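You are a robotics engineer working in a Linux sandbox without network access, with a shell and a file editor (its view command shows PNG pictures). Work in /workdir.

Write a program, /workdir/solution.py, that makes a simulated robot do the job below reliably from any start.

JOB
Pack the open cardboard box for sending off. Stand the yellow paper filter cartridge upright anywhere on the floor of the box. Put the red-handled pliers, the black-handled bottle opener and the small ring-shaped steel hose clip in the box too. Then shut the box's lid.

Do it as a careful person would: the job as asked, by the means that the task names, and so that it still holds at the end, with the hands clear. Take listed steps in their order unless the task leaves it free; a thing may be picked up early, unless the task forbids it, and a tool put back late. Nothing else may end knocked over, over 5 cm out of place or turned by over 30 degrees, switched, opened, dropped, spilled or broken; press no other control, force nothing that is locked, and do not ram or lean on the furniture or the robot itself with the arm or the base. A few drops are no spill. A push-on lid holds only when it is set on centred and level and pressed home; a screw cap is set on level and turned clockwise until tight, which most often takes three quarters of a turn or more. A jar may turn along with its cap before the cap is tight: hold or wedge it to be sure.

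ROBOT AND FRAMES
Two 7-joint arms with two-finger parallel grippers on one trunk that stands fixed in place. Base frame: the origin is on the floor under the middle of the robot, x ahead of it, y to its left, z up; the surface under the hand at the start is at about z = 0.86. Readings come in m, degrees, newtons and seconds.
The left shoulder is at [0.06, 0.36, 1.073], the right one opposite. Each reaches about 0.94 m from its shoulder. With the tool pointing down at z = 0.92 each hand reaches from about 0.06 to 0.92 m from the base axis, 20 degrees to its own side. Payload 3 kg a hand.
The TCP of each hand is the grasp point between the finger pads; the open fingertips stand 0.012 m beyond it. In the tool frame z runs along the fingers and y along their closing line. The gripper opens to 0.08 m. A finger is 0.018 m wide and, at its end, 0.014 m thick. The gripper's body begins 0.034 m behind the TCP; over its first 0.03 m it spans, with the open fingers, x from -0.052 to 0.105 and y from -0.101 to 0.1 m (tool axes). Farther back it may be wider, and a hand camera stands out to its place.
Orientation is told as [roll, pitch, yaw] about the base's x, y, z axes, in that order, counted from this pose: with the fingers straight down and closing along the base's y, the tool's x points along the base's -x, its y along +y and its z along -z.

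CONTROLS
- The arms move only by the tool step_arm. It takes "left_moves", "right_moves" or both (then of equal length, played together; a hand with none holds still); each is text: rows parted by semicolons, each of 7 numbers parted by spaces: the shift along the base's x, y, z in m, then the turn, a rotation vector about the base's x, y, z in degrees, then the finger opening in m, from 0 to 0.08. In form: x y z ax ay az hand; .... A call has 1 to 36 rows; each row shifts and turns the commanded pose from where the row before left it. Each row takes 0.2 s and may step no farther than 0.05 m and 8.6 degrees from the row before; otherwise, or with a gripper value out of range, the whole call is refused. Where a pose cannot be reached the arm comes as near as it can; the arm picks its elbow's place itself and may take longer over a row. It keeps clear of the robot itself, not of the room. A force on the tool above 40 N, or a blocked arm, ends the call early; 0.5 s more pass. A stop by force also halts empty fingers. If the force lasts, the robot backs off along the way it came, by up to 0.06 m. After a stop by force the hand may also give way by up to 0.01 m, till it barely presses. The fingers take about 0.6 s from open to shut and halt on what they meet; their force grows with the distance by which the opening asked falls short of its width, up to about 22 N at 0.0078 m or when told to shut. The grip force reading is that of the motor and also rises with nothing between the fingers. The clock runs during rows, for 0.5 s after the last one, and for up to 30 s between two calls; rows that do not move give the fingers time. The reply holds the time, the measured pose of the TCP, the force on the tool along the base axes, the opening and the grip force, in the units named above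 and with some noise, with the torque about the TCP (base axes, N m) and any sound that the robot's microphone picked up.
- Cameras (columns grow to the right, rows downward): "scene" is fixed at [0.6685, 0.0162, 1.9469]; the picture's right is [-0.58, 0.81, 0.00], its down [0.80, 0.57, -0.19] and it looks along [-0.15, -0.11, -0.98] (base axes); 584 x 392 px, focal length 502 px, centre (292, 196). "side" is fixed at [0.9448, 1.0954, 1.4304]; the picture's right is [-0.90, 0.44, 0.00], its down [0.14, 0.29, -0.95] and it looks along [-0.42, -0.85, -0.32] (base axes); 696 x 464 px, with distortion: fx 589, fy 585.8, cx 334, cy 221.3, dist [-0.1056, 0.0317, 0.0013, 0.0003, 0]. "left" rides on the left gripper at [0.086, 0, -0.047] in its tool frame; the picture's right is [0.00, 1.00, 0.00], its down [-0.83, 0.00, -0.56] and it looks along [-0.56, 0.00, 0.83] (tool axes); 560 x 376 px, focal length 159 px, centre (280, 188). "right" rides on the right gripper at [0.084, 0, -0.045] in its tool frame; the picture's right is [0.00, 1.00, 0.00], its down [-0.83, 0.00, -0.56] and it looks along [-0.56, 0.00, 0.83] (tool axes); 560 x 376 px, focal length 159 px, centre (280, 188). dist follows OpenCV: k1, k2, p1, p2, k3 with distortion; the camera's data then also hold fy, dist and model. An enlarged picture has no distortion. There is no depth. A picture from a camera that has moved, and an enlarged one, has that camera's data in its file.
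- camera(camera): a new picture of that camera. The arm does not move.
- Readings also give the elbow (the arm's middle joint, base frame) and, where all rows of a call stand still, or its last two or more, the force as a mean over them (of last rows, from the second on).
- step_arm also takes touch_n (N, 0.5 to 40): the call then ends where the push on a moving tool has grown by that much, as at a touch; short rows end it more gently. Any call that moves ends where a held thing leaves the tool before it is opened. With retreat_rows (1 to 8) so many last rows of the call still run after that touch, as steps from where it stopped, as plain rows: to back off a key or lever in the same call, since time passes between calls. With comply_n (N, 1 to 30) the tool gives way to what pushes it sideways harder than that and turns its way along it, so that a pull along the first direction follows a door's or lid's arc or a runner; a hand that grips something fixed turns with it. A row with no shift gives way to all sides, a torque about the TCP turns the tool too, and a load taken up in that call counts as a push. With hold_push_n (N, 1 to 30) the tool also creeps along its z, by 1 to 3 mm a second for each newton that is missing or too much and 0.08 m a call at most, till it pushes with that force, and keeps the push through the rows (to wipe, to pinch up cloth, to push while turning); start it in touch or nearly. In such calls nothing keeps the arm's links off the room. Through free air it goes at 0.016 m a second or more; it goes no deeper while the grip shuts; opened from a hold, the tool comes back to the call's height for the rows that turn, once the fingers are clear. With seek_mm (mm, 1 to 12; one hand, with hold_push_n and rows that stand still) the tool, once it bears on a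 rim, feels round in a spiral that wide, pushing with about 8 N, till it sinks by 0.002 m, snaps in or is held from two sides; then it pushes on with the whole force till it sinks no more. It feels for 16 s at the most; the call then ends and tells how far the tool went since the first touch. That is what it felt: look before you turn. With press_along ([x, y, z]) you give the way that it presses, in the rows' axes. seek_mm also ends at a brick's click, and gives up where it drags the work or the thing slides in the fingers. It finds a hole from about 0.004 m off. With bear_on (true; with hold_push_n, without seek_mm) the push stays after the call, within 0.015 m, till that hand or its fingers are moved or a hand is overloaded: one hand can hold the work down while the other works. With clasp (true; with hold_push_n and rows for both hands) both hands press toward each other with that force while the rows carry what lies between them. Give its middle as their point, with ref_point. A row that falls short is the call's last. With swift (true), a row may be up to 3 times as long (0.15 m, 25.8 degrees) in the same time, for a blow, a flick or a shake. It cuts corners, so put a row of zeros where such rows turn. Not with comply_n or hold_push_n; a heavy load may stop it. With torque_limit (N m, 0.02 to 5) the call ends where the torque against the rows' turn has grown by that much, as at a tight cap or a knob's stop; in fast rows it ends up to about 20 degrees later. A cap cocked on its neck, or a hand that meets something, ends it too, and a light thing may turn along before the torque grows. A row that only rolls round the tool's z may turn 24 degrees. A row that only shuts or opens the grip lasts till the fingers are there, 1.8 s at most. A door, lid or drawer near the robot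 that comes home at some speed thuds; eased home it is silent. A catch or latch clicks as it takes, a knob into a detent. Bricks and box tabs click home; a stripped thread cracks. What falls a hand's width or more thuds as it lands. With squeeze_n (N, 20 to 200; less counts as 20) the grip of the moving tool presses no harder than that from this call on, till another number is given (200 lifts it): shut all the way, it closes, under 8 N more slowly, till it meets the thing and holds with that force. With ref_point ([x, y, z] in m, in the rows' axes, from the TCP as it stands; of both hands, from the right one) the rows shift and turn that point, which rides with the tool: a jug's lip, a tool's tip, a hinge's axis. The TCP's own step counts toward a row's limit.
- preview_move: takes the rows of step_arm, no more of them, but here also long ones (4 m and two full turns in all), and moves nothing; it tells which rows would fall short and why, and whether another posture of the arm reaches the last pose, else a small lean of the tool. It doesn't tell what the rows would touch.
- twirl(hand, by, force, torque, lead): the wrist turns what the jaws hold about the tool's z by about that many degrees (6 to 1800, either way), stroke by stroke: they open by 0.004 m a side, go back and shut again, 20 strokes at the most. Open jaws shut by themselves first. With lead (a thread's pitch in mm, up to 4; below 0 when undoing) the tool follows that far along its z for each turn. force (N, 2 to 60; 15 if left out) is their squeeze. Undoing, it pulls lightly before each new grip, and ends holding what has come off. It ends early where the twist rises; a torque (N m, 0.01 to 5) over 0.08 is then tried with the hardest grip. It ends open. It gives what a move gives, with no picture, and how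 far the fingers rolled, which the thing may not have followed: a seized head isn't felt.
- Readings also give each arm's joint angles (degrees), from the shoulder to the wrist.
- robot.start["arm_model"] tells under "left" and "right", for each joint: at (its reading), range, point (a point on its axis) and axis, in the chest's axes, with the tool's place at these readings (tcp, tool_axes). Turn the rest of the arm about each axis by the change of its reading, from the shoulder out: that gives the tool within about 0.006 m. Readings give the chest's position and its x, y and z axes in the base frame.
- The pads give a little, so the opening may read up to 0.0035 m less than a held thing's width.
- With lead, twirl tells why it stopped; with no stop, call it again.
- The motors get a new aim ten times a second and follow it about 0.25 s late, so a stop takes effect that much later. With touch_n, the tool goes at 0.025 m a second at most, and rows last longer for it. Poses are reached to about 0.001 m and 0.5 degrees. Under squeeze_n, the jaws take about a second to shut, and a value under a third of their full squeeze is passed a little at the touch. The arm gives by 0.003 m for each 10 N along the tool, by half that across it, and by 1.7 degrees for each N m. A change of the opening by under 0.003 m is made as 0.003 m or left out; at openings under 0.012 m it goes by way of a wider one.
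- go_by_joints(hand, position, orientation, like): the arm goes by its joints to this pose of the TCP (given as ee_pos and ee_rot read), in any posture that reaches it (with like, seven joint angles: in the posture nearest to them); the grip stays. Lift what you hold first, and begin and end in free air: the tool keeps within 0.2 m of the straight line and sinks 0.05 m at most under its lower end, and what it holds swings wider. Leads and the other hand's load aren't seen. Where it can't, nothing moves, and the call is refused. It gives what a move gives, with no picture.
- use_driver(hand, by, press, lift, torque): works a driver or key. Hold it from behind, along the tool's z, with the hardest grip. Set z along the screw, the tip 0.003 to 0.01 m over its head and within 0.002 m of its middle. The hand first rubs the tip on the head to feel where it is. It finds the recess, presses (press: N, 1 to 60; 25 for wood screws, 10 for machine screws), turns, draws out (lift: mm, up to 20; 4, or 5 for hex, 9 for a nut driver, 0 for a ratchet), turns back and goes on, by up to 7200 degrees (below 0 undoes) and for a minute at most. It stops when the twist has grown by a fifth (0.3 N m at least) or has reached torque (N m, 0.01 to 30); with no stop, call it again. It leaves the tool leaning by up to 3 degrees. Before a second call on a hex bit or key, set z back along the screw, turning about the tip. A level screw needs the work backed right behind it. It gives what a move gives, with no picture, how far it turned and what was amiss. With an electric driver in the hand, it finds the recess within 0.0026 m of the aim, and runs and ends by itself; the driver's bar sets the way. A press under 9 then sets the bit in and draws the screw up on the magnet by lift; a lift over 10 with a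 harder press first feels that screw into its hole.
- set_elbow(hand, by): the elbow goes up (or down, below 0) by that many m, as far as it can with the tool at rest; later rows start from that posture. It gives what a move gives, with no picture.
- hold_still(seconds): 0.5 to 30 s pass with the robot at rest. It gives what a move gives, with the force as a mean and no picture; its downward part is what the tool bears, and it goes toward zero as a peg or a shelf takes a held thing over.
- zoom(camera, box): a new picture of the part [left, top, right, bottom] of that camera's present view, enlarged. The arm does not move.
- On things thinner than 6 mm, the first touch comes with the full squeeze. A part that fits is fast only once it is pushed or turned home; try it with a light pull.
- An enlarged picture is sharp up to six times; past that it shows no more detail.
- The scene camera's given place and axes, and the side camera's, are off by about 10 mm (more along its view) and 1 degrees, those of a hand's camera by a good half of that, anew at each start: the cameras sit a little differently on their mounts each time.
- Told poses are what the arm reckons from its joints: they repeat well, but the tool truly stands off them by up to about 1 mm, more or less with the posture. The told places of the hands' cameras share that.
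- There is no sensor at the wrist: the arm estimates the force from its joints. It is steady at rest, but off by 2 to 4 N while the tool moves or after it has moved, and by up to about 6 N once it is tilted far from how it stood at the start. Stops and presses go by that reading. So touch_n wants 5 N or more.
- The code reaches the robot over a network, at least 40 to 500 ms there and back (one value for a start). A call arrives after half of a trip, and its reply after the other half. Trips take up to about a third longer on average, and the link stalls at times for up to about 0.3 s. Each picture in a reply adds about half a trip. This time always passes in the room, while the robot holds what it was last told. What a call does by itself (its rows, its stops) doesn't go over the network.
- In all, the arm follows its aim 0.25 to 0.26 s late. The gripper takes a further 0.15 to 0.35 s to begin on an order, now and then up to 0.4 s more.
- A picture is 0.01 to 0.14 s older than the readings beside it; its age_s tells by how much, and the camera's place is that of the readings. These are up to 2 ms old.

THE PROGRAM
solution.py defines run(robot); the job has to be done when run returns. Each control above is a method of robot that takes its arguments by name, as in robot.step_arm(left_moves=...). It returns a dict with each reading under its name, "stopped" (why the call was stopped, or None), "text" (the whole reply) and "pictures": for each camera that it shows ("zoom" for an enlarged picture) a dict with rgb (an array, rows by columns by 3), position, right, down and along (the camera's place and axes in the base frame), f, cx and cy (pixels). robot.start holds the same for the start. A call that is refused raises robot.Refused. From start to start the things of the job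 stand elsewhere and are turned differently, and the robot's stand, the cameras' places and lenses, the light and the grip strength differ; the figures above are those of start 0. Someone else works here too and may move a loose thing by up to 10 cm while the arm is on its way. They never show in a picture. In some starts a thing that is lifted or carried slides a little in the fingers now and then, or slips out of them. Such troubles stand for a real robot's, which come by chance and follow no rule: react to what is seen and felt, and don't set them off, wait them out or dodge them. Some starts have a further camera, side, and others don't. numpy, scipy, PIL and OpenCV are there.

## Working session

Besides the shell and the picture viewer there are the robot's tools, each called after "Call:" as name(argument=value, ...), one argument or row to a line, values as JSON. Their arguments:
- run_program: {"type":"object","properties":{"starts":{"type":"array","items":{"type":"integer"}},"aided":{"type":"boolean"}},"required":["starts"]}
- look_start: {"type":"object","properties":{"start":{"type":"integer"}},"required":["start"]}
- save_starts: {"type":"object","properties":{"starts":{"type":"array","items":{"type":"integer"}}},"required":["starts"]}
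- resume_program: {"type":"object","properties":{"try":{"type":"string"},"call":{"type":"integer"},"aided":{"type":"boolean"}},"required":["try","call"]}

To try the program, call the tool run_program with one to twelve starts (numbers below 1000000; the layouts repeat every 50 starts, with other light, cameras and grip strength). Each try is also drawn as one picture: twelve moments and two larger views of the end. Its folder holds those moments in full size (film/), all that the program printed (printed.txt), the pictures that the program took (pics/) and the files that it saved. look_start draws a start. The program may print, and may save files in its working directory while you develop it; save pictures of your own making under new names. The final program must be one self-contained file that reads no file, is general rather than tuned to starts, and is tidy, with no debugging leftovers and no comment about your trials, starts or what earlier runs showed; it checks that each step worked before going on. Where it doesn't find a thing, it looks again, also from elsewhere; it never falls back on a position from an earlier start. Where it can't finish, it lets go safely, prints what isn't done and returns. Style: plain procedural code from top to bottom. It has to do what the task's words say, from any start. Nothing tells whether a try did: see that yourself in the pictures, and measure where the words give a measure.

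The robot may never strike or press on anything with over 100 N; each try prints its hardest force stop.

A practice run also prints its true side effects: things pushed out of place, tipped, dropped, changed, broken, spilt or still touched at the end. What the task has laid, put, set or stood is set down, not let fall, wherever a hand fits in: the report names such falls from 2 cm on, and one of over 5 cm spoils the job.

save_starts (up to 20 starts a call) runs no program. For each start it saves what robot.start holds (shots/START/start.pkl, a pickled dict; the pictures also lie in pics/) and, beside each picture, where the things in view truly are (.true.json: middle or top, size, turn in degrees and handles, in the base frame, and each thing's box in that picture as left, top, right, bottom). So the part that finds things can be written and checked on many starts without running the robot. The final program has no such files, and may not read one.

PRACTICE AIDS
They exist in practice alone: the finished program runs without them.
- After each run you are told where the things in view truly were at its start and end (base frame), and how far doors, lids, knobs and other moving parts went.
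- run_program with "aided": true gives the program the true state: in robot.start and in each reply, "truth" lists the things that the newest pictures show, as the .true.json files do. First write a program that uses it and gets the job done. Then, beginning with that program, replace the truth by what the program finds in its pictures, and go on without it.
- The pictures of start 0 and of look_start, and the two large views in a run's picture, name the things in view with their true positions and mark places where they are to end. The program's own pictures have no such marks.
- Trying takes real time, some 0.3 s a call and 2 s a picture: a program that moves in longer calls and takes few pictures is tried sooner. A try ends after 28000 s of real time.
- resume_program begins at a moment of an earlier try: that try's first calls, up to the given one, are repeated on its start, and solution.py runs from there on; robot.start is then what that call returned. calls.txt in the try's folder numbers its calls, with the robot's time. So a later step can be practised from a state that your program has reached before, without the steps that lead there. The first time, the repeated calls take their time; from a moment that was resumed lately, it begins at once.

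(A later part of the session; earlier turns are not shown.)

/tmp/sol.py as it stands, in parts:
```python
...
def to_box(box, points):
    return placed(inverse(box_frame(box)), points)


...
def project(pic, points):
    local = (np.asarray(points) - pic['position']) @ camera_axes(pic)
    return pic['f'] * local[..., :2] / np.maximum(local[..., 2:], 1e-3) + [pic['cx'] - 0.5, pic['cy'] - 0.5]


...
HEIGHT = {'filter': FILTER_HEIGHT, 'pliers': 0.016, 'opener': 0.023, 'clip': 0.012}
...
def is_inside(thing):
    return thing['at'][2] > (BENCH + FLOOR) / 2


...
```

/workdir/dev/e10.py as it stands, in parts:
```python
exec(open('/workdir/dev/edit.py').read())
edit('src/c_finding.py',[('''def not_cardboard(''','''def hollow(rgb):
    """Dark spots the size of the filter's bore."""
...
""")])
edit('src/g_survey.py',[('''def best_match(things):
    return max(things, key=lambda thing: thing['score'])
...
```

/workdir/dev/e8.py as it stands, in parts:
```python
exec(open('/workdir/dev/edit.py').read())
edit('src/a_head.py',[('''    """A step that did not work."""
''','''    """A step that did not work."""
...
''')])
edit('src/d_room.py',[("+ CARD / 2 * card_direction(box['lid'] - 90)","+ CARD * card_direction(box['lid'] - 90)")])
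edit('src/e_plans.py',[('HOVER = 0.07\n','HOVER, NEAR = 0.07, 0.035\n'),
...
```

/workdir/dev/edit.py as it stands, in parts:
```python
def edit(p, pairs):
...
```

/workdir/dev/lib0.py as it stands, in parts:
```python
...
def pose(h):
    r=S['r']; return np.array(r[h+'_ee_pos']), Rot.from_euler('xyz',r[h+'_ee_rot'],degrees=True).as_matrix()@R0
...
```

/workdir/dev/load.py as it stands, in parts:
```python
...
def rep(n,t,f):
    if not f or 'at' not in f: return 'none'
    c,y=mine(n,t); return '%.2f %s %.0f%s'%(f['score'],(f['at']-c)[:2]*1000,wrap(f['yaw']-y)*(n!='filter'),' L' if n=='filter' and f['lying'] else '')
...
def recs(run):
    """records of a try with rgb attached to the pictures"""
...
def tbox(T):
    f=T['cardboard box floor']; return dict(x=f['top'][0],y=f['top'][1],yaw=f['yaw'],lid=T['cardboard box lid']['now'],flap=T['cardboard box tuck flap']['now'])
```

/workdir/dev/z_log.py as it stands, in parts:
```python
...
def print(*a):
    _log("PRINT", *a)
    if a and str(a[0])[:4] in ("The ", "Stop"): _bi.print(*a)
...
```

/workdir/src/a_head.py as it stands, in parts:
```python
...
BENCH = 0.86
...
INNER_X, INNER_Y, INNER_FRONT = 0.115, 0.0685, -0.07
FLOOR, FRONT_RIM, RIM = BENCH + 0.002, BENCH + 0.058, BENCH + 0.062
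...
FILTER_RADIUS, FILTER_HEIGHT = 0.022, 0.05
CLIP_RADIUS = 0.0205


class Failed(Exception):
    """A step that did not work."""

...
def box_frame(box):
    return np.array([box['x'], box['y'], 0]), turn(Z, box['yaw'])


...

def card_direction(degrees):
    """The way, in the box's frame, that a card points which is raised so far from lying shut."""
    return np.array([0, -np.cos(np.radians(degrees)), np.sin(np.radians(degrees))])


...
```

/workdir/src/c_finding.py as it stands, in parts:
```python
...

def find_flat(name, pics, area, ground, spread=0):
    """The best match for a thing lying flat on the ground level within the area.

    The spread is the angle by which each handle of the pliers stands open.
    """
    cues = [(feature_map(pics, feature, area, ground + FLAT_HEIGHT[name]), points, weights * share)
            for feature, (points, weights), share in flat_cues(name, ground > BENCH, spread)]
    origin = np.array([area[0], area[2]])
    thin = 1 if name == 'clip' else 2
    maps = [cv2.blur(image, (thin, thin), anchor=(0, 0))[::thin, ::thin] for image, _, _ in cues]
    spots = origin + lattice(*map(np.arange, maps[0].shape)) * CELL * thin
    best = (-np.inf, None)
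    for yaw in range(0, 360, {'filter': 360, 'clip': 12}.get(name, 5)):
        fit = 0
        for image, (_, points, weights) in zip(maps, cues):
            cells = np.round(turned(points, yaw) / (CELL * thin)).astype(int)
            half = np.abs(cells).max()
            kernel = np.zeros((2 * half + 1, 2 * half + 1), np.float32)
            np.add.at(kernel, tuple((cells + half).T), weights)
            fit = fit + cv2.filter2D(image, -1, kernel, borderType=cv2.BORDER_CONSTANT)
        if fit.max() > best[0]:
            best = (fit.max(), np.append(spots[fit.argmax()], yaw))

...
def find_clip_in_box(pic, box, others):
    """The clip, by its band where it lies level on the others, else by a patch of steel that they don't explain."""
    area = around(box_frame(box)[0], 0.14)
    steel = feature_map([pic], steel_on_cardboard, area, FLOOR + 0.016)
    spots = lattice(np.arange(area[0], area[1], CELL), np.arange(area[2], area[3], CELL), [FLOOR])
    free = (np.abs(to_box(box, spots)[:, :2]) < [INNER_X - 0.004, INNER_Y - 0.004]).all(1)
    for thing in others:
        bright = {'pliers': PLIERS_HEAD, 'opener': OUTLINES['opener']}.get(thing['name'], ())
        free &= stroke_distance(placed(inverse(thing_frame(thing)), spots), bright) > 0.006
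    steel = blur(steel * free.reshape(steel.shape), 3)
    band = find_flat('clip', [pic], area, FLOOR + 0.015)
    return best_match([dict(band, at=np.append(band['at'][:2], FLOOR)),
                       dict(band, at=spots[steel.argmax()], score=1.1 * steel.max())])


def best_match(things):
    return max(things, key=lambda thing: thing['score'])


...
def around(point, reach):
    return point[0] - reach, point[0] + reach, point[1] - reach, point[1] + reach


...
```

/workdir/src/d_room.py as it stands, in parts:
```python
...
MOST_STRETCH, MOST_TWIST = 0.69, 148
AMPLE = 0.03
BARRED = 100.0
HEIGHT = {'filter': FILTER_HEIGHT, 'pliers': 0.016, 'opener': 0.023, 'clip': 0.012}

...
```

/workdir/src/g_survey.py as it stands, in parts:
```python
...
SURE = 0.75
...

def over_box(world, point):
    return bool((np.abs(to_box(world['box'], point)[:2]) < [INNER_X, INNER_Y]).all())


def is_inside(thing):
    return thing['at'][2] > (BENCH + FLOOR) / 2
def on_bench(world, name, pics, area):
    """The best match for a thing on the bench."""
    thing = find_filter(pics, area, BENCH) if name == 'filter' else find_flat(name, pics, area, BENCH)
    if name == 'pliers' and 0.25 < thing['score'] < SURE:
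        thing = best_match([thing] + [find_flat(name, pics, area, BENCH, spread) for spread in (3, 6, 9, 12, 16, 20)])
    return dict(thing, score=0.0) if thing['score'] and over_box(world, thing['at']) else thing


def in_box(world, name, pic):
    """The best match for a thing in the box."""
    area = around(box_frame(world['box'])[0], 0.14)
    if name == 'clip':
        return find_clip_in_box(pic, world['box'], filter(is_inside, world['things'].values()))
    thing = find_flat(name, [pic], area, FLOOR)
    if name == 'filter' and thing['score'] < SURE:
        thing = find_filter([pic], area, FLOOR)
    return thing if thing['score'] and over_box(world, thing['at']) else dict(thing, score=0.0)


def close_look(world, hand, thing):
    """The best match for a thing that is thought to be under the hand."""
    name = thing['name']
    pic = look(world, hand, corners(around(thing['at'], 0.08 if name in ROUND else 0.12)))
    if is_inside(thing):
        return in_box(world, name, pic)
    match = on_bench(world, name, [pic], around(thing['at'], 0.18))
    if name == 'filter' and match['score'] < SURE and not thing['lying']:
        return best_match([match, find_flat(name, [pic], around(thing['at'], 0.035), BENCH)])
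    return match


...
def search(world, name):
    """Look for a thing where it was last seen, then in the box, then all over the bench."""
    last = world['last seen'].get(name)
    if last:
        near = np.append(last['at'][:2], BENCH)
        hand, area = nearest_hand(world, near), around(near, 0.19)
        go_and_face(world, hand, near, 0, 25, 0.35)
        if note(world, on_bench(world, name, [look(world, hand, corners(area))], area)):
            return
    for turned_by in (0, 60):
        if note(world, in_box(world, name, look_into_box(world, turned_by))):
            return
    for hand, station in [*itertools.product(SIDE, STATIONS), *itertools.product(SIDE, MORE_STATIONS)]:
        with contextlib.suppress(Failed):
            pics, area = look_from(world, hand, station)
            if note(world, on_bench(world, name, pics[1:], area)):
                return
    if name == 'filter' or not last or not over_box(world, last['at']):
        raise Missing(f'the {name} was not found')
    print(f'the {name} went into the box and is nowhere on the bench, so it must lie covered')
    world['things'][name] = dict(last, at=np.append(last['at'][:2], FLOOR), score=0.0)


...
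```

```bash
cd /workdir; cat src/h_job.py; cat dev/z_log.py; cat dev/brief.sh; cat dev/t_close.py; cat dev/load.py; cat dev/pic.py
```

```text
# ---------------------------------------------------------------- packing

def spin_between(before, now):
    return wrap(now['yaw'] - before['yaw'])


def has_moved(before, now):
    return (np.linalg.norm(now['at'] - before['at']) > 0.008 or now['lying'] != before['lying']
            or abs(now.get('spread', 0) - before.get('spread', 0)) > 4
            or abs(spin_between(before, now)) > (30 if now['name'] == 'clip' else 10))


def approach(world, name, detour):
    """Bring the open fingers close over a thing, planning anew until it is seen where it was thought to be.

    It is measured from the hover, and seen to be still there just before the fingers go round it.
    Once a search has found it in the same place, the close looks are no longer needed.
    """
    confirmed = False
    for _ in range(6):
        before = world['things'][name]
        plan = plan_move(world, before, detour)
        hand = plan['hand']
        world['room'] = None if plan['direct'] else room_map(look_from(world, hand, (0.55, 0.07 * SIDE[hand], 1.27, 0))[0])
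        travel(world, hand, plan['hover'], plan['opening'])
        if note(world, close_look(world, hand, before)) or confirmed:
            now = world['things'][name]
            if has_moved(before, now):
                continue
            change = compose((now['at'], turn(Z, spin_between(before, now))), (-before['at'], np.eye(3)))
            if not go_in(world, hand, [compose(change, plan['near'])], 0.01):
                last = close_look(world, hand, now)
                if confirmed or (last['score'] > 0.3 and np.linalg.norm(last['at'] - now['at']) < 0.016):
                    return dict(plan, pose=compose(change, plan['pose']))
        forget(world, name)
        search(world, name)
        confirmed = not has_moved(before, world['things'][name])
    raise Failed(f'the {name} does not stay in its place')


def take(world, plan):
    """Go the rest of the way down, grip the thing, check its width and lift it."""
    hand, name = plan['hand'], plan['name']
    forget(world, name)
    if go_in(world, hand, [plan['pose']], 0.01):
        raise Failed(f'the fingers met something on their way to the {name}')
    set_opening(world, hand, SHUT)
    if abs(opening_of(world, hand) - plan['grip']['width']) > 0.007:
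        set_opening(world, hand, plan['opening'])
        raise Failed(f'the grip on the {name} failed')
    world['held'] = dict(plan, grip=dict(plan['grip'], width=opening_of(world, hand)))
    world['asked'][hand] = opening_of(world, hand) - SQUEEZE
    back_out(world)


def release(world, ground):
    """Open the fingers just enough, note where the thing now is, and back out."""
    hand, name = world['held']['hand'], world['held']['name']
    world['things'][name], world['held'] = held_thing(world, ground), None
    set_opening(world, hand, opening_of(world, hand) + PLAY)
    back_out(world)


def lower_and_release(world, pose, ground):
    """Lower the held thing to the pose, or till it touches just short of that, and let go."""
    hand, name = world['held']['hand'], world['held']['name']
    follow(world, hand, [shifted(pose, HOVER * Z)], 0.015)
    if not go_in(world, hand, [shifted(pose, 0.012 * Z)], 0.01):
        follow(world, hand, [shifted(pose, -0.0007 * Z)], 0.003, touch_n=TOUCH)
    if tool_pose(world, hand)[0][2] > pose[0][2] + 0.012:
        world['unreached'].append((hand, pose))
        raise Failed(f'the {name} met something on its way down')
    release(world, ground)


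def set_down(world):
    """Set the held thing down on free bench, or else where it was taken from."""
    held = world['held']
    pose = (best_set_down(world, held)[1] if world['room'] is not None else None) or held['pose']
    travel(world, held['hand'], shifted(pose, HOVER * Z))
    lower_and_release(world, pose, FLOOR if over_box(world, pose[0]) else BENCH)


def packing_pose(world, spots=None):
    held = world['held']
    cost, pose, spot = best_packing(world, held['hand'], held['name'], held['grip'], spots)
    if cost >= BARRED:
        raise Failed(f"there is no room for the {held['name']} in the box")
    return pose, spot


def put_in_box(world):
    """Carry the held thing over the box, measure the box from there, put the thing in and look at the result."""
    hand, name = world['held']['hand'], world['held']['name']
    pose, spot = packing_pose(world)
    travel(world, hand, shifted(pose, 0.1 * Z))
    if name not in ROUND and abs(opening_of(world, hand) - world['held']['grip']['width']) > 0.0008:
        raise Failed(f'the {name} slid in the fingers')
    accept_box(world, refine_box([look(world, hand)], world['box']))
    lower_and_release(world, packing_pose(world, [spot])[0], FLOOR)
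    check_contents(world)


def is_packed(world, name):
    """Whether a thing is in the box; the filter has to stand, and to leave room for the pliers."""
    thing = world['things'].get(name)
    if name != 'filter' or not thing or not is_inside(thing):
        return bool(thing) and is_inside(thing)
    off_slot = np.linalg.norm(to_box(world['box'], thing['at'])[:2] - [world['side'] * SLOTS[name][0], SLOTS[name][1]])
    return not thing['lying'] and (off_slot < 0.018 or is_packed(world, 'pliers'))


def unpacked(world):
    return [name for name in HEIGHT if not is_packed(world, name)]


def pack(world):
    """Put the things in the box one by one, going over what went wrong."""
    detours, setbacks = dict.fromkeys(HEIGHT, DETOUR), collections.Counter()
    for _ in range(50):
        try:
            if world['held']:
                set_down(world)
            if world['box']['score'] < BOX_FITS:
                measure_box(world)
            if not unpacked(world):
                return
            name = unpacked(world)[0]
            if name not in world['things']:
                search(world, name)
                continue
            take(world, approach(world, name, detours[name]))
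            if world['held']['direct']:
                put_in_box(world)
            else:
                detours[name] *= 2
                set_down(world)
        except Failed as trouble:
            print(trouble)
            setbacks[str(trouble)] += 1
            if setbacks[str(trouble)] >= (2 if isinstance(trouble, Missing) else 7):
                raise
    raise Failed('too many attempts went wrong')


# ---------------------------------------------------------------- shutting the lid

def pushing_poses(world, hand, points):
    """Poses of the upright hand, its fingers side by side along the hinge, at points in the box's frame."""
    ways = [[(from_box(world['box'], point), tool_axes(world['box']['yaw'] + facing)) for point in points]
            for facing in (90, -90)]
    return min(ways, key=lambda way: max(abs(twist(world, hand, pose)) for pose in way))


def behind_edge(lid):
    """Where the TCP is when the side of the fingers meets the lid's free edge."""
    return lid_edge(lid) + CARD / 2 * card_direction(lid + 90) + [0, 0.0095, 0.006]


def on_lid(lid):
    """Where the TCP is when the fingertips meet the lid's outside."""
    return HINGE + (LID - 0.014) * card_direction(lid) + CARD / 2 * card_direction(lid + 90) + [0, 0.009, 0.012]


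def push_along(world, points, leave, **options):
    """Come down with shut fingers to the first point, push along the rest, and leave by this shift."""
    hand = box_hand(world)
    way = pushing_poses(world, hand, points)
    travel(world, hand, within_reach(world, hand, shifted(way[0], 0.06 * Z)), SHUT)
    follow(world, hand, way[:1], 0.015)
    stopped = follow(world, hand, way[1:], 0.006, **options)
    reached = tool_pose(world, hand)
    away = shifted(reached, box_frame(world['box'])[1] @ leave)
    follow(world, hand, [away, within_reach(world, hand, shifted(away, 0.06 * Z))], 0.015)
    return stopped, to_box(world['box'], reached[0])


def raise_lid(world):
    """Push the lid from behind till it stands nearly upright."""
    lid = world['box']['lid']
    push_along(world, [behind_edge(lid) + 0.015 * Y] + [behind_edge(a) for a in spaced(lid, 100, 3)], 0.01 * Y, touch_n=15)
    world['box']['lid'] = 100.0


def fold_flap(world):
    """Press the flap's edge down along its arc to its stop."""
    box = world['box']
    tips = [lid_edge(box['lid']) + (FLAP - 0.003) * card_direction(box['lid'] - a) + 0.0135 * Z
            for a in spaced(min(box['flap'], 90), FLAP_TUCKED + 12, 5)]
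    push_along(world, [tips[0] + 0.012 * Z] + tips, 0.01 * Z, touch_n=TOUCH)
    box['flap'] = FLAP_TUCKED


def lower_lid(world):
    """Push the lid over and down till it lies on the box."""
    lid = world['box']['lid']
    points = [behind_edge(lid) + 0.015 * Y] + [behind_edge(a) for a in spaced(lid, 85, 3)] if lid > 85 else [on_lid(lid + 6)]
    push_along(world, points + [on_lid(a) for a in spaced(min(lid, 80), -1, 3)], 0.01 * Z, touch_n=15)
    world['box']['lid'] = 0.0


def shut_lid(world):
    for _ in range(10):
        try:
            measure_box(world)
            box = world['box']
            if box['lid'] < 3:
                return
            if box['lid'] > 107:
                raise_lid(world)
            elif box['flap'] < 88 and box['lid'] > 60:
                fold_flap(world)
            else:
                lower_lid(world)
        except Failed as trouble:
            print(trouble)
    raise Failed('the lid would not shut')


# ---------------------------------------------------------------- the job

def let_go(world):
    """Lower what is still held straight down till it touches, and let go of it."""
    hand = world['held']['hand']
    pose = tool_pose(world, hand)
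    go_in(world, hand, [shifted(pose, (BENCH + 0.016 - pose[0][2]) * Z)], 0.01)
    release(world, BENCH)


def run(robot):
    world = new_world(robot)
    try:
        survey(world)
        world['side'] = choose_side(world)
        pack(world)
        shut_lid(world)
        print('The box is packed and shut.')
    except (Failed, robot.Refused) as trouble:
        print(f"Stopped: {trouble}. Not packed: {', '.join(unpacked(world)) or 'nothing'}. The lid is not shut.")
    for step in (set_down, let_go):
        with contextlib.suppress(Failed, robot.Refused):
            if world['held']:
                step(world)
    for hand in SIDE:
        with contextlib.suppress(Failed, robot.Refused):
            park(world, [hand])


# ================= development overlay: logging only
import pickle as _pk, time as _tm, traceback as _tb, builtins as _bi
_L = {'T': {}, 'calls': 0, 'rec': [], 'track': [], 'world': None, 'time': 0, 'last': None}
_NM = {'new filter element': 'filter', 'pliers': 'pliers', 'bottle opener': 'opener', 'hose clip': 'clip'}
_F = open('log.txt', 'w')
def _log(*a):
    _bi.print('[%d %.0fs]' % (_L['calls'], _L['time']), *a, file=_F, flush=True)
def print(*a):
    _log("PRINT", *a)
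    if a and str(a[0])[:4] in ("The ", "Stop"): _bi.print(*a)
def _take(r):
    if 'time_s' in r: _L['time'] = r['time_s']; _L['last'] = r
    for t in r.get('truth', []) or []:
        _L['T'][_NM.get(t['name'], t['name']) + (' floor' if 'top' in t else '')] = t
class _Proxy:
    def __init__(s, robot): s.__dict__['r'] = robot
    def __getattr__(s, k):
        a = getattr(s.r, k)
        if k in ('start', 'Refused'): return a
        def call(**kw):
            r = a(**kw); _L['calls'] += 1; _take(r)
            if k == 'preview_move' and 'every row is in reach' not in r['text']: _log('PREVIEW', r['text'][:300])
            if k == 'step_arm':
                if r['stopped']: _log('STOPPED', r['stopped'][:150])
                for l in r['text'].split('\n'):
                    if 'heard' in l: _log(l)
                _L['track'].append((_L['calls'], {q: v for q, v in r.items() if q not in ('pictures', 'text')}))
                _inhand()
            if k == 'set_elbow': _log('elbow', kw['hand'], _L['elbow'][kw['hand']], r[kw['hand'] + '_elbow'], r['stopped'] or '')
            if 'left_elbow' in r: _L['elbow'] = {h: r[h + '_elbow'] for h in SIDE}
            return r
        return call
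def _true(n):
    t = _L['T'].get(n)
    if not t: return None
    c = np.array(t['centre']) + turn(Z, t['yaw']) @ {'pliers': [0, .008, 0], 'clip': [.0005, .0055, 0]}.get(n, [0, 0, 0])
    return c, t['yaw'] - (90 if n == 'clip' else 0), t
def _inhand():
    w = _L['world']
    if not w or not w['held'] or not _true(w['held']['name']): return
    p = w['held']; c, yaw, t = _true(p['name']); pose = tool_pose(dict(readings=_L['last']), p['hand'])
    fr = compose(pose, inverse(p['grip']['pose'])); q = placed(inverse(fr), c) - [0, 0, HEIGHT[p['name']] / 2]
    if np.abs(q).max() > .0035 or (t['tilt'] > 8 and p['name'] != 'opener' and pose[1][2, 2] < -.99): _log('  held', p['name'], 'off', np.round(q * 1e3).astype(int), 'yaw %.0f' % (wrap(yaw - bearing(fr[1][:, 0])) * (p['name'] not in ROUND)), 'tilt', t['tilt'], 'op', _L['last'][p['hand'] + '_opening'], 'F', _L['last'][p['hand'] + '_grasp_force'], 'z %.3f' % pose[0][2])
def _err(f):
    if 'at' not in f: return 'none'
    s = '%s %.2f%s' % (f['name'], f['score'], ' L' * (f['name'] == 'filter' and f['lying']))
    t = _true(f['name'])
    if t: s += ' err %s %.0f tilt %s' % (np.round((f['at'] - t[0])[:2] * 1e3, 1), wrap(f['yaw'] - t[1]) * (f['name'] != 'filter'), t[2]['tilt'])
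    return s
def _tbox():
    T = _L['T']; f = T.get('cardboard box floor')
    if not f or 'cardboard box lid' not in T: return None
    return dict(x=f['top'][0], y=f['top'][1], yaw=f['yaw'], lid=T['cardboard box lid']['now'], flap=T.get('cardboard box tuck flap', {}).get('now', -1), front=T.get('cardboard box front flap', {}).get('now'))
def _berr(b):
    t = _tbox()
    if not b: return 'none'
    s = 'box %.3f lid %.1f flap %.0f' % (b['score'], b['lid'], b['flap'])
    if t: s += ' err %s %.1f true lid %s flap %s front %s at %s %s %s' % (np.round(to_box(t, [b['x'], b['y'], 0])[:2] * 1e3, 1), wrap(b['yaw'] - t['yaw']), t['lid'], t['flap'], t['front'], t['x'], t['y'], t['yaw'])
    return s
def _wrap(name, show, keep=False):
    f = globals()[name]
    def g(*a, **k):
        r = f(*a, **k); s = show(r, *a)
        if s is not None: _log(name, s)
        if keep:
            _L['rec'].append(dict(fn=name, call=_L['calls'], args=[_slim(x) for x in a if not (isinstance(x, dict) and 'robot' in x)], out=_slim(r), truth=dict(_L['T']), box=dict(_L['world']['box'] or {}), things=dict(_L['world']['things']), held=_L['world']['held'] and {k: v for k, v in _L['world']['held'].items() if k != 'packings'}, readings={q: v for q, v in _L['last'].items() if q not in ('pictures', 'text', 'arm_model')}))
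        return r
    globals()[name] = g
def _slim(x):
    if isinstance(x, dict) and 'rgb' in x: return {k: v for k, v in x.items() if k != 'rgb'}
    if isinstance(x, (list, tuple)): return [_slim(y) for y in x]
    return x
_look = look
def look(world, hand, points=None):
    p = _look(world, hand, points); p['call'] = _L['calls']; p['hand'] = hand; return p
_wrap('look', lambda r, *a: None, True)
_wrap('mounting_error', lambda r, *a: '%s n %d' % (np.round(r[0] * 1e3, 1), r[1]))
_wrap('on_bench', lambda r, *a: _err(r) if r['score'] > .45 and len(a[2]) > 1 or a[3][1] - a[3][0] > .37 and len(a[2]) == 1 else None, True)
_wrap('close_look', lambda r, *a: _err(r), True)
_wrap('in_box', lambda r, *a: _err(r), True)
_wrap('refine_box', lambda r, *a: _berr(r), True)
_wrap('approach', lambda r, *a: '%s %s direct %s cost %.1f lean %.0f open %.3f' % (r['name'], r['hand'], r['direct'], r['cost'], np.linalg.norm(yaw_and_lean(r['pose'][1])[1]), r['opening']))
def _state(*a):
    t = _tbox()
    if not t: return ''
    return ' '.join('%s%s/%.0f/t%s' % (n[0], np.round(to_box(t, _true(n)[0]) * 1e3 - [0, 0, 862]).astype(int), wrap(_true(n)[1] - t['yaw']), _true(n)[2]['tilt']) for n in HEIGHT if _true(n) and np.abs(to_box(t, _true(n)[0])[:2]).max() < .13) + ' lid %s flap %s front %s' % (t['lid'], t['flap'], t['front'])
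_wrap('release', _state)
_wrap('push_along', lambda r, *a: '%s %s %s' % (r[0] and r[0][:60], np.round(r[1], 4), _state()))
_new = new_world
def new_world(robot):
    _L['world'] = _new(robot); return _L['world']
_run = run
def run(robot):
    np.set_printoptions(suppress=True, linewidth=200); _take(robot.start); t0 = _tm.time()
    try: _run(_Proxy(robot))
    except Exception:
        _log(_tb.format_exc()); raise
    finally:
        _log('END', _state(), 'real %.0f' % (_tm.time() - t0))
        _pk.dump(dict(rec=_L['rec'], track=_L['track'], mounting=_L['world']['mounting'], gains=_L['world']['gains']), open('rec.pkl', 'wb'))
#!/bin/bash
# events only
for r in "$@"; do echo "== $r"; grep -v "refine_box\|mounting_error\|in_box\|elbow\|push_along\|^\[4[0-9] \|STOPPED.*as much\|heard" runs/$r/log.txt | sed 's/stopped in row //; s/; the commanded.*//; s/ lid 13.*//; s/ direct / /' | cut -c1-125; done
exec(open('/workdir/dev/load.py').read())
for run in sys.argv[1:]:
    D=recs(run); o=[]; seen=set()
    for r in D['rec']:
        if r['fn']=='on_bench' and r['args'][0]=='filter' and len(r['args'][1])==1 and r['args'][1][0]['position'][2]<1.1 and r['truth']['filter']['tilt'] in (0,180):
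            pic=D['fill'](r['args'][1][0]); t=r['truth']['filter']; c=np.array(t['centre']); k=tuple(np.round(pic['position'],2))
            if k in seen: continue
            seen.add(k)
            f=find_flat('filter',[pic],around(c,.035),BENCH); g=find_flat('filter',[pic],around(c+[.06,0,0],.035),BENCH)
            o.append('F %.2f: %s (off %.2f)'%(r['out']['score'],rep('filter',t,f),g['score']))
    seen=set()
    for r in D['rec']:
        if r['fn']=='in_box' and r['args'][0] in ('opener','clip') and 'clip' in r['truth']:
            T=r['truth']; inb=np.abs(to_box(tbox(T),T['clip']['centre'])[:2]).max()<.12
            if inb in seen: continue
            seen.add(inb); pic=D['fill'](r['args'][1]); th=dict(r['things']); th[r['args'][0]]=r['out']
            b=find_flat('clip',[pic],around(box_frame(r['box'])[0],.14),FLOOR+.015); f=find_clip_in_box(pic,r['box'],[t for t in th.values() if is_inside(t)])
            o.append('C %s band %.2f all %.2f'%(inb,b['score'],f['score']))
    print(run,' | '.join(o),flush=True)
import pickle,time,sys,glob,json
for f in sorted(glob.glob('/workdir/src/[a-g]_*.py')): exec(open(f).read())
np.set_printoptions(precision=1,suppress=True,linewidth=170)
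NM={'new filter element':'filter','pliers':'pliers','bottle opener':'opener','hose clip':'clip'}
def mine(n,t):
    off={'pliers':[0,.008,0],'clip':[.0005,.0055,0]}.get(n,[0,0,0])
    return np.array(t['centre'])+turn(Z,t['yaw'])@off, t['yaw']-(90 if n=='clip' else 0)
def rep(n,t,f):
    if not f or 'at' not in f: return 'none'
    c,y=mine(n,t); return '%.2f %s %.0f%s'%(f['score'],(f['at']-c)[:2]*1000,wrap(f['yaw']-y)*(n!='filter'),' L' if n=='filter' and f['lying'] else '')
def data9(s):
    cal=pickle.load(open('/workdir/dev/cal.pkl','rb'))
    D=pickle.load(open(f'/workdir/runs/009_start{s}/data.pkl','rb'))
    V=[(h,remount(p,cal[s,h]),[remount(q,cal[s,h]) for q in z]) for h,p,z in D['views']]
    H=[(NM[m],t,remount(zs[0],cal[s,'left']),P) for m,t,w,zs,(P,R) in D['hover']]
    return D['truth'],V,H
def recs(run):
    """records of a try with rgb attached to the pictures"""
    D=pickle.load(open(f'/workdir/runs/{run}/rec.pkl','rb'))
    files=[f for f in sorted(glob.glob(f'/workdir/runs/{run}/pics/*.png'),key=lambda f:int(f.split('/')[-1].split('_')[0])) if '/000_' not in f]
    looks=[r for r in D['rec'] if r['fn']=='look']
    assert len(files)==len(looks),(len(files),len(looks))
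    F={r['call']:f for r,f in zip(looks,files)}
    G=dict.fromkeys(('left','right'),np.ones(3))
    def fill(x):
        if isinstance(x,dict) and 'call' in x and 'along' in x: return balanced(dict(x,rgb=cv2.imread(F[x['call']])[...,::-1].copy(),file=F[x['call']]),G[x['hand']])
        if isinstance(x,list): return [fill(y) for y in x]
        return x
    G.update(D.get('gains') or {h:grey_gains([fill(r['out']) for r in looks if r['out']['hand']==h and r['out']['f']<170][:2]) for h in G}) if run[:3]!='012' else G.update({h:grey_gains([fill(r['out']) for r in [r for r in looks if r['out']['hand']==h and r['out']['f']<170][:2]]) for h in G})
    D['fill']=fill; D['G']=G
    return D
def tbox(T):
    f=T['cardboard box floor']; return dict(x=f['top'][0],y=f['top'][1],yaw=f['yaw'],lid=T['cardboard box lid']['now'],flap=T['cardboard box tuck flap']['now'])
#!/usr/bin/env python3
# usage: pic.py cols width run:call ...   montage of the pictures taken at these calls
import sys,subprocess
exec(open('/workdir/dev/load.py').read())
fs=[];C={}
for a in sys.argv[3:]:
    run,calls=a.split(':')
    D=C.setdefault(run,None) or recs(run); C[run]=D
    L=[r for r in D['rec'] if r['fn']=='look']
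    for c in calls.split(','):
        r=[r for r in L if r['call']<=int(c)][-1]; fs.append(D['fill'](r['out'])['file'])
subprocess.run(['python3','/workdir/dev/mont.py','/workdir/dev/m.png',sys.argv[1],sys.argv[2]]+fs)
```

```bash
cd /workdir; cat > dev/t_c2.py <<'E'
exec(open('/workdir/dev/load.py').read())
ims=[]
for run in sys.argv[1:]:
    D=recs(run)
    seen=set()
    for r in D['rec']:
        if r['fn']=='in_box' and r['args'][0] in ('opener','clip') and 'clip' in r['truth']:
            T=r['truth']; inb=np.abs(to_box(tbox(T),T['clip']['centre'])[:2]).max()<.12
            if inb in seen or inb: continue
            seen.add(inb); pic=D['fill'](r['args'][1]); th=dict(r['things']); th[r['args'][0]]=r['out']
            f=find_clip_in_box(pic,r['box'],[t for t in th.values() if is_inside(t)])
            print(run,f['score'],to_box(r['box'],f['at'])*1000,[ (t['name'],round(t['score'],2)) for t in th.values() if is_inside(t)])
            im=pic['rgb'][...,::-1].copy(); p=project(pic,f['at']+[0,0,.016]).astype(int); cv2.circle(im,tuple(map(int,p)),18,(0,255,0),1)
            ims.append(cv2.resize(im,(600,int(600*im.shape[0]/im.shape[1]))))
h=max(i.shape[0] for i in ims); ims=[np.pad(i,((0,h-i.shape[0]),(0,0),(0,0))) for i in ims]
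while len(ims)%3: ims.append(ims[0]*0)
cv2.imwrite('/workdir/dev/m.png',np.vstack([np.hstack(ims[i:i+3]) for i in range(0,len(ims),3)]))
E
python3 dev/t_c2.py 013_start4 013_start0 013_start3 013_start5 013_start8 013_start9
```

```text
013_start4 0.7385355 [ 18.9 -36.1 862. ] [('filter', 1.0), ('pliers', 0.87), ('opener', 0.0)]
013_start0 0.24539925877116164 [  6.2 -44.7 862. ] [('filter', 1.0), ('pliers', 0.85), ('opener', 0.7)]
013_start3 0.2643808947200558 [  1.5 -45.7 862. ] [('filter', 1.0), ('pliers', 0.87), ('opener', 0.72)]
013_start5 0.26917897377226574 [ 42.3 -57.  862. ] [('filter', 1.0), ('pliers', 0.92), ('opener', 0.67)]
013_start8 0.3081492058967771 [  2.3 -46.1 862. ] [('filter', 0.99), ('pliers', 0.86), ('opener', 0.65)]
013_start9 0.4873889 [  3.3 -50.5 862. ] [('filter', 1.0), ('pliers', 0.87), ('opener', 0.68)]
```

View /workdir/dev/m.png

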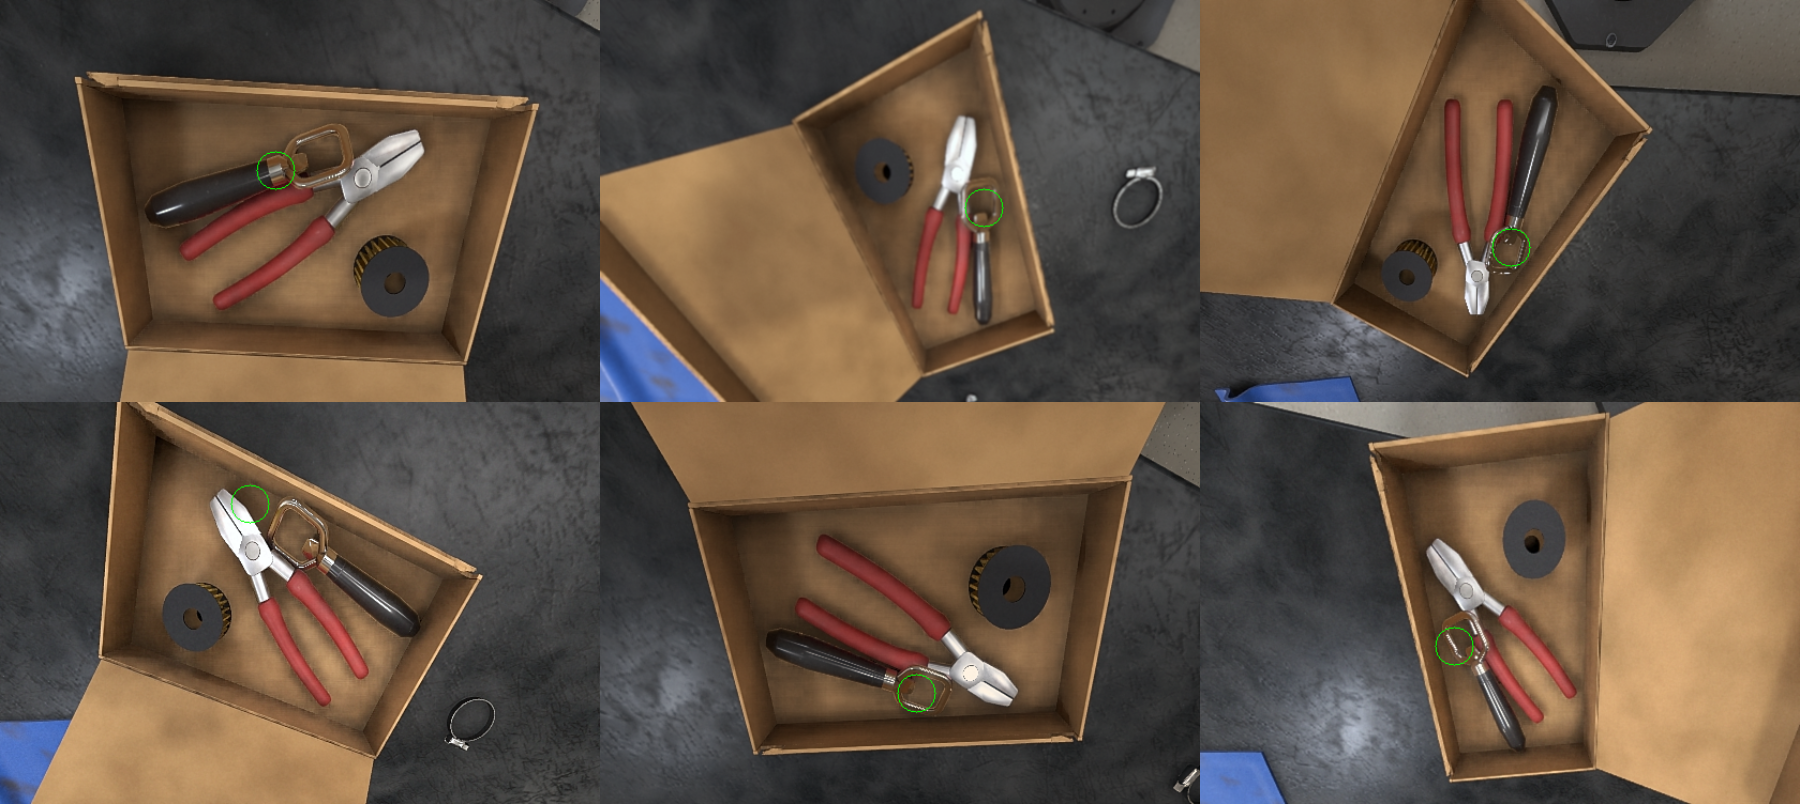

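```bash
cd /workdir; cat dev/edit.py; cat > dev/e11.py <<'E'
exec(open('/workdir/dev/edit.py').read())
edit('src/a_head.py',[('''def card_direction(degrees):''','''def over_box(box, points, margin=0.0):
    return (np.abs(to_box(box, points)[..., :2]) < [INNER_X - margin, INNER_Y - margin]).all(-1)


def card_direction(degrees):''')])
edit('src/c_finding.py',[
('''def find_flat(name, pics, area, ground, spread=0):
    """The best match for a thing lying flat on the ground level within the area.
''','''def find_flat(name, pics, area, ground, spread=0, box=None):
    """The best match for a thing lying flat on the ground level within the area, and within the box if one is given.
'''),
('''    best = (-np.inf, None)
    for yaw in range(0, 360, {'filter': 360, 'clip': 12}.get(name, 5)):
        fit = 0
''','''    outside = ~over_box(box, np.insert(spots, 2, ground, axis=1), 0.008).reshape(maps[0].shape) if box else False
    best = (-np.inf, None)
    for yaw in range(0, 360, {'filter': 360, 'clip': 12}.get(name, 5)):
        fit = -BARRED * outside
'''),
('''    free = (np.abs(to_box(box, spots)[:, :2]) < [INNER_X - 0.004, INNER_Y - 0.004]).all(1)
''','''    free = over_box(box, spots, 0.004)
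'''),
("band = find_flat('clip', [pic], area, FLOOR + 0.015)","band = find_flat('clip', [pic], area, FLOOR + 0.015, box=box)"),
])
edit('src/d_room.py',[('''AMPLE = 0.03
BARRED = 100.0
''','''AMPLE = 0.03
''')])
edit('src/a_head.py',[('''CLIP_RADIUS = 0.0205
''','''CLIP_RADIUS = 0.0205

# The cost of what cannot be done.
BARRED = 100.0
''')])
edit('src/g_survey.py',[
('''def over_box(world, point):
    return bool((np.abs(to_box(world['box'], point)[:2]) < [INNER_X, INNER_Y]).all())


''',''),
("if thing['score'] and over_box(world, thing['at']) else thing","if thing['score'] and over_box(world['box'], thing['at']) else thing"),
('''    area = around(box_frame(world['box'])[0], 0.14)
    if name == 'clip':
        return find_clip_in_box(pic, world['box'], filter(is_inside, world['things'].values()))
    thing = find_flat(name, [pic], area, FLOOR)
''','''    box = world['box']
    area = around(box_frame(box)[0], 0.14)
    if name == 'clip':
        return find_clip_in_box(pic, box, filter(is_inside, world['things'].values()))
    thing = find_flat(name, [pic], area, FLOOR, box=box)
'''),
("return thing if thing['score'] and over_box(world, thing['at']) else","return thing if thing['score'] and over_box(box, thing['at']) else"),
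('''        return best_match([match, find_flat(name, [pic], around(thing['at'], 0.035), BENCH)])
    return match
''','''        bore = find_flat(name, [pic], around(thing['at'], 0.035), BENCH)
        return bore if bore['score'] > SURE else match
    return match
'''),
("not over_box(world, last['at'])","not over_box(world['box'], last['at'])"),
])
edit('src/h_job.py',[("over_box(world, pose[0])","over_box(world['box'], pose[0])")])
E
python3 dev/e11.py; grep -n "over_box" src/*.py dev/z_log.py; dev/build.sh; python3 dev/t_c2.py 013_start4 013_start9
cat > dev/t_in.py <<'E'
exec(open('/workdir/dev/load.py').read())
for run in sys.argv[1:]:
    D=recs(run); o=[]
    for r in D['rec']:
        if r['fn']=='in_box':
            n=r['args'][0]; w=dict(box=r['box'],things=r['things'])
            f=in_box(w,n,D['fill'](r['args'][1]))
            if abs(f['score']-r['out']['score'])>.03: o.append('%d %s %.2f -> %s'%(r['call'],n,r['out']['score'],rep(n,r['truth'][n],f)))
    print(run,' | '.join(o),flush=True)
E
python3 dev/t_in.py 013_start4 013_start9 013_start0
```

```text
def edit(p, pairs):
    p='/workdir/'+p; s=open(p).read()
    for a,b in pairs:
        if isinstance(a,tuple):
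            i=s.index(a[0]); j=s.index(a[1],i) if a[1] else len(s); s=s[:i]+b+s[j:]
        else:
            assert s.count(a)==1,(p,a,s.count(a)); s=s.replace(a,b)
    open(p,'w').write(s)
src/a_head.py:99:def over_box(box, points, margin=0.0):
src/c_finding.py:133:    outside = ~over_box(box, np.insert(spots, 2, ground, axis=1), 0.008).reshape(maps[0].shape) if box else False
src/c_finding.py:163:    free = over_box(box, spots, 0.004)
src/g_survey.py:58:    return dict(thing, score=0.0) if thing['score'] and over_box(world['box'], thing['at']) else thing
src/g_survey.py:70:    return thing if thing['score'] and over_box(box, thing['at']) else dict(thing, score=0.0)
src/g_survey.py:182:    if name == 'filter' or not last or not over_box(world['box'], last['at']):
src/h_job.py:82:    lower_and_release(world, pose, FLOOR if over_box(world['box'], pose[0]) else BENCH)
1692 solution.py
013_start4 0.7385355 [ 18.9 -36.1 862. ] [('filter', 1.0), ('pliers', 0.87), ('opener', 0.0)]
013_start9 0.4873889 [  3.3 -50.5 862. ] [('filter', 1.0), ('pliers', 0.87), ('opener', 0.68)]
013_start4 138 opener 0.00 -> 0.60 [-1.9  4.9] -2 | 144 opener 0.00 -> 0.60 [ 2.2 -0.4] -1 | 177 opener 0.00 -> 0.60 [ 2.7 -1.5] -1 | 184 opener 0.00 -> 0.61 [-1.7  4.9] -2
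013_start9 299 clip 0.15 -> 0.32 [  56.7 -203. ] -92 | 343 clip 0.35 -> 0.42 [ 736.4 -857.7] 74 | 346 clip 0.14 -> 0.30 [ 734.8 -849.8] 88 | 472 clip 0.16 -> 0.29 [ 735.  -849.6] 87
013_start0 
```

```bash
cd /workdir; cat > dev/t_in2.py <<'E'
exec(open('/workdir/dev/load.py').read())
for run in sys.argv[1:]:
    D=recs(run); o=[]; seen=set()
    for r in D['rec']:
        if r['fn']=='in_box' and r['call'] not in seen:
            seen.add(r['call']); T=r['truth']; w=dict(box=r['box'],things=r['things'])
            ins={n: n in T and np.abs(to_box(tbox(T),T[n]['centre'])[:2]).max()<.12 for n in HEIGHT}
            k=tuple(ins.values())
            if k in seen: continue
            seen.add(k)
            o.append(' '.join('%s%s%.2f'%(n[0],'+' if ins[n] else '-',in_box(w,n,D['fill'](r['args'][1]))['score']) for n in ('filter','pliers','opener')))
    print(run,' | '.join(o),flush=True)
E
(python3 dev/t_in2.py 013_start4 013_start9 013_start0 & python3 dev/t_in2.py 013_start3 013_start5 013_start8; wait)
```

```text
013_start3 f+1.00 p-0.00 o-0.25 | f+1.00 p+0.93 o-0.47 | f+1.00 p+0.87 o+0.72 | f+1.00 p+0.83 o+0.72
013_start4 f+1.00 p-0.00 o-0.25 | f+1.00 p+0.92 o-0.46 | f+1.00 p+0.87 o+0.60 | f+1.00 p+0.81 o+0.60
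013_start5 f+1.00 p-0.00 o-0.25 | f+1.00 p+0.92 o-0.46 | f+1.00 p+0.92 o+0.67 | f+1.00 p+0.90 o+0.67
013_start9 f+1.00 p-0.00 o-0.28 | f+1.00 p+0.92 o-0.46 | f+1.00 p+0.87 o+0.68
013_start0 f+1.00 p-0.00 o-0.29 | f+1.00 p+0.89 o-0.46 | f+1.00 p+0.85 o+0.70 | f+1.00 p+0.77 o+0.71
013_start8 f+0.99 p-0.00 o-0.27 | f+0.99 p+0.93 o-0.47 | f+0.99 p+0.86 o+0.65 | f+0.99 p+0.83 o+0.66
```

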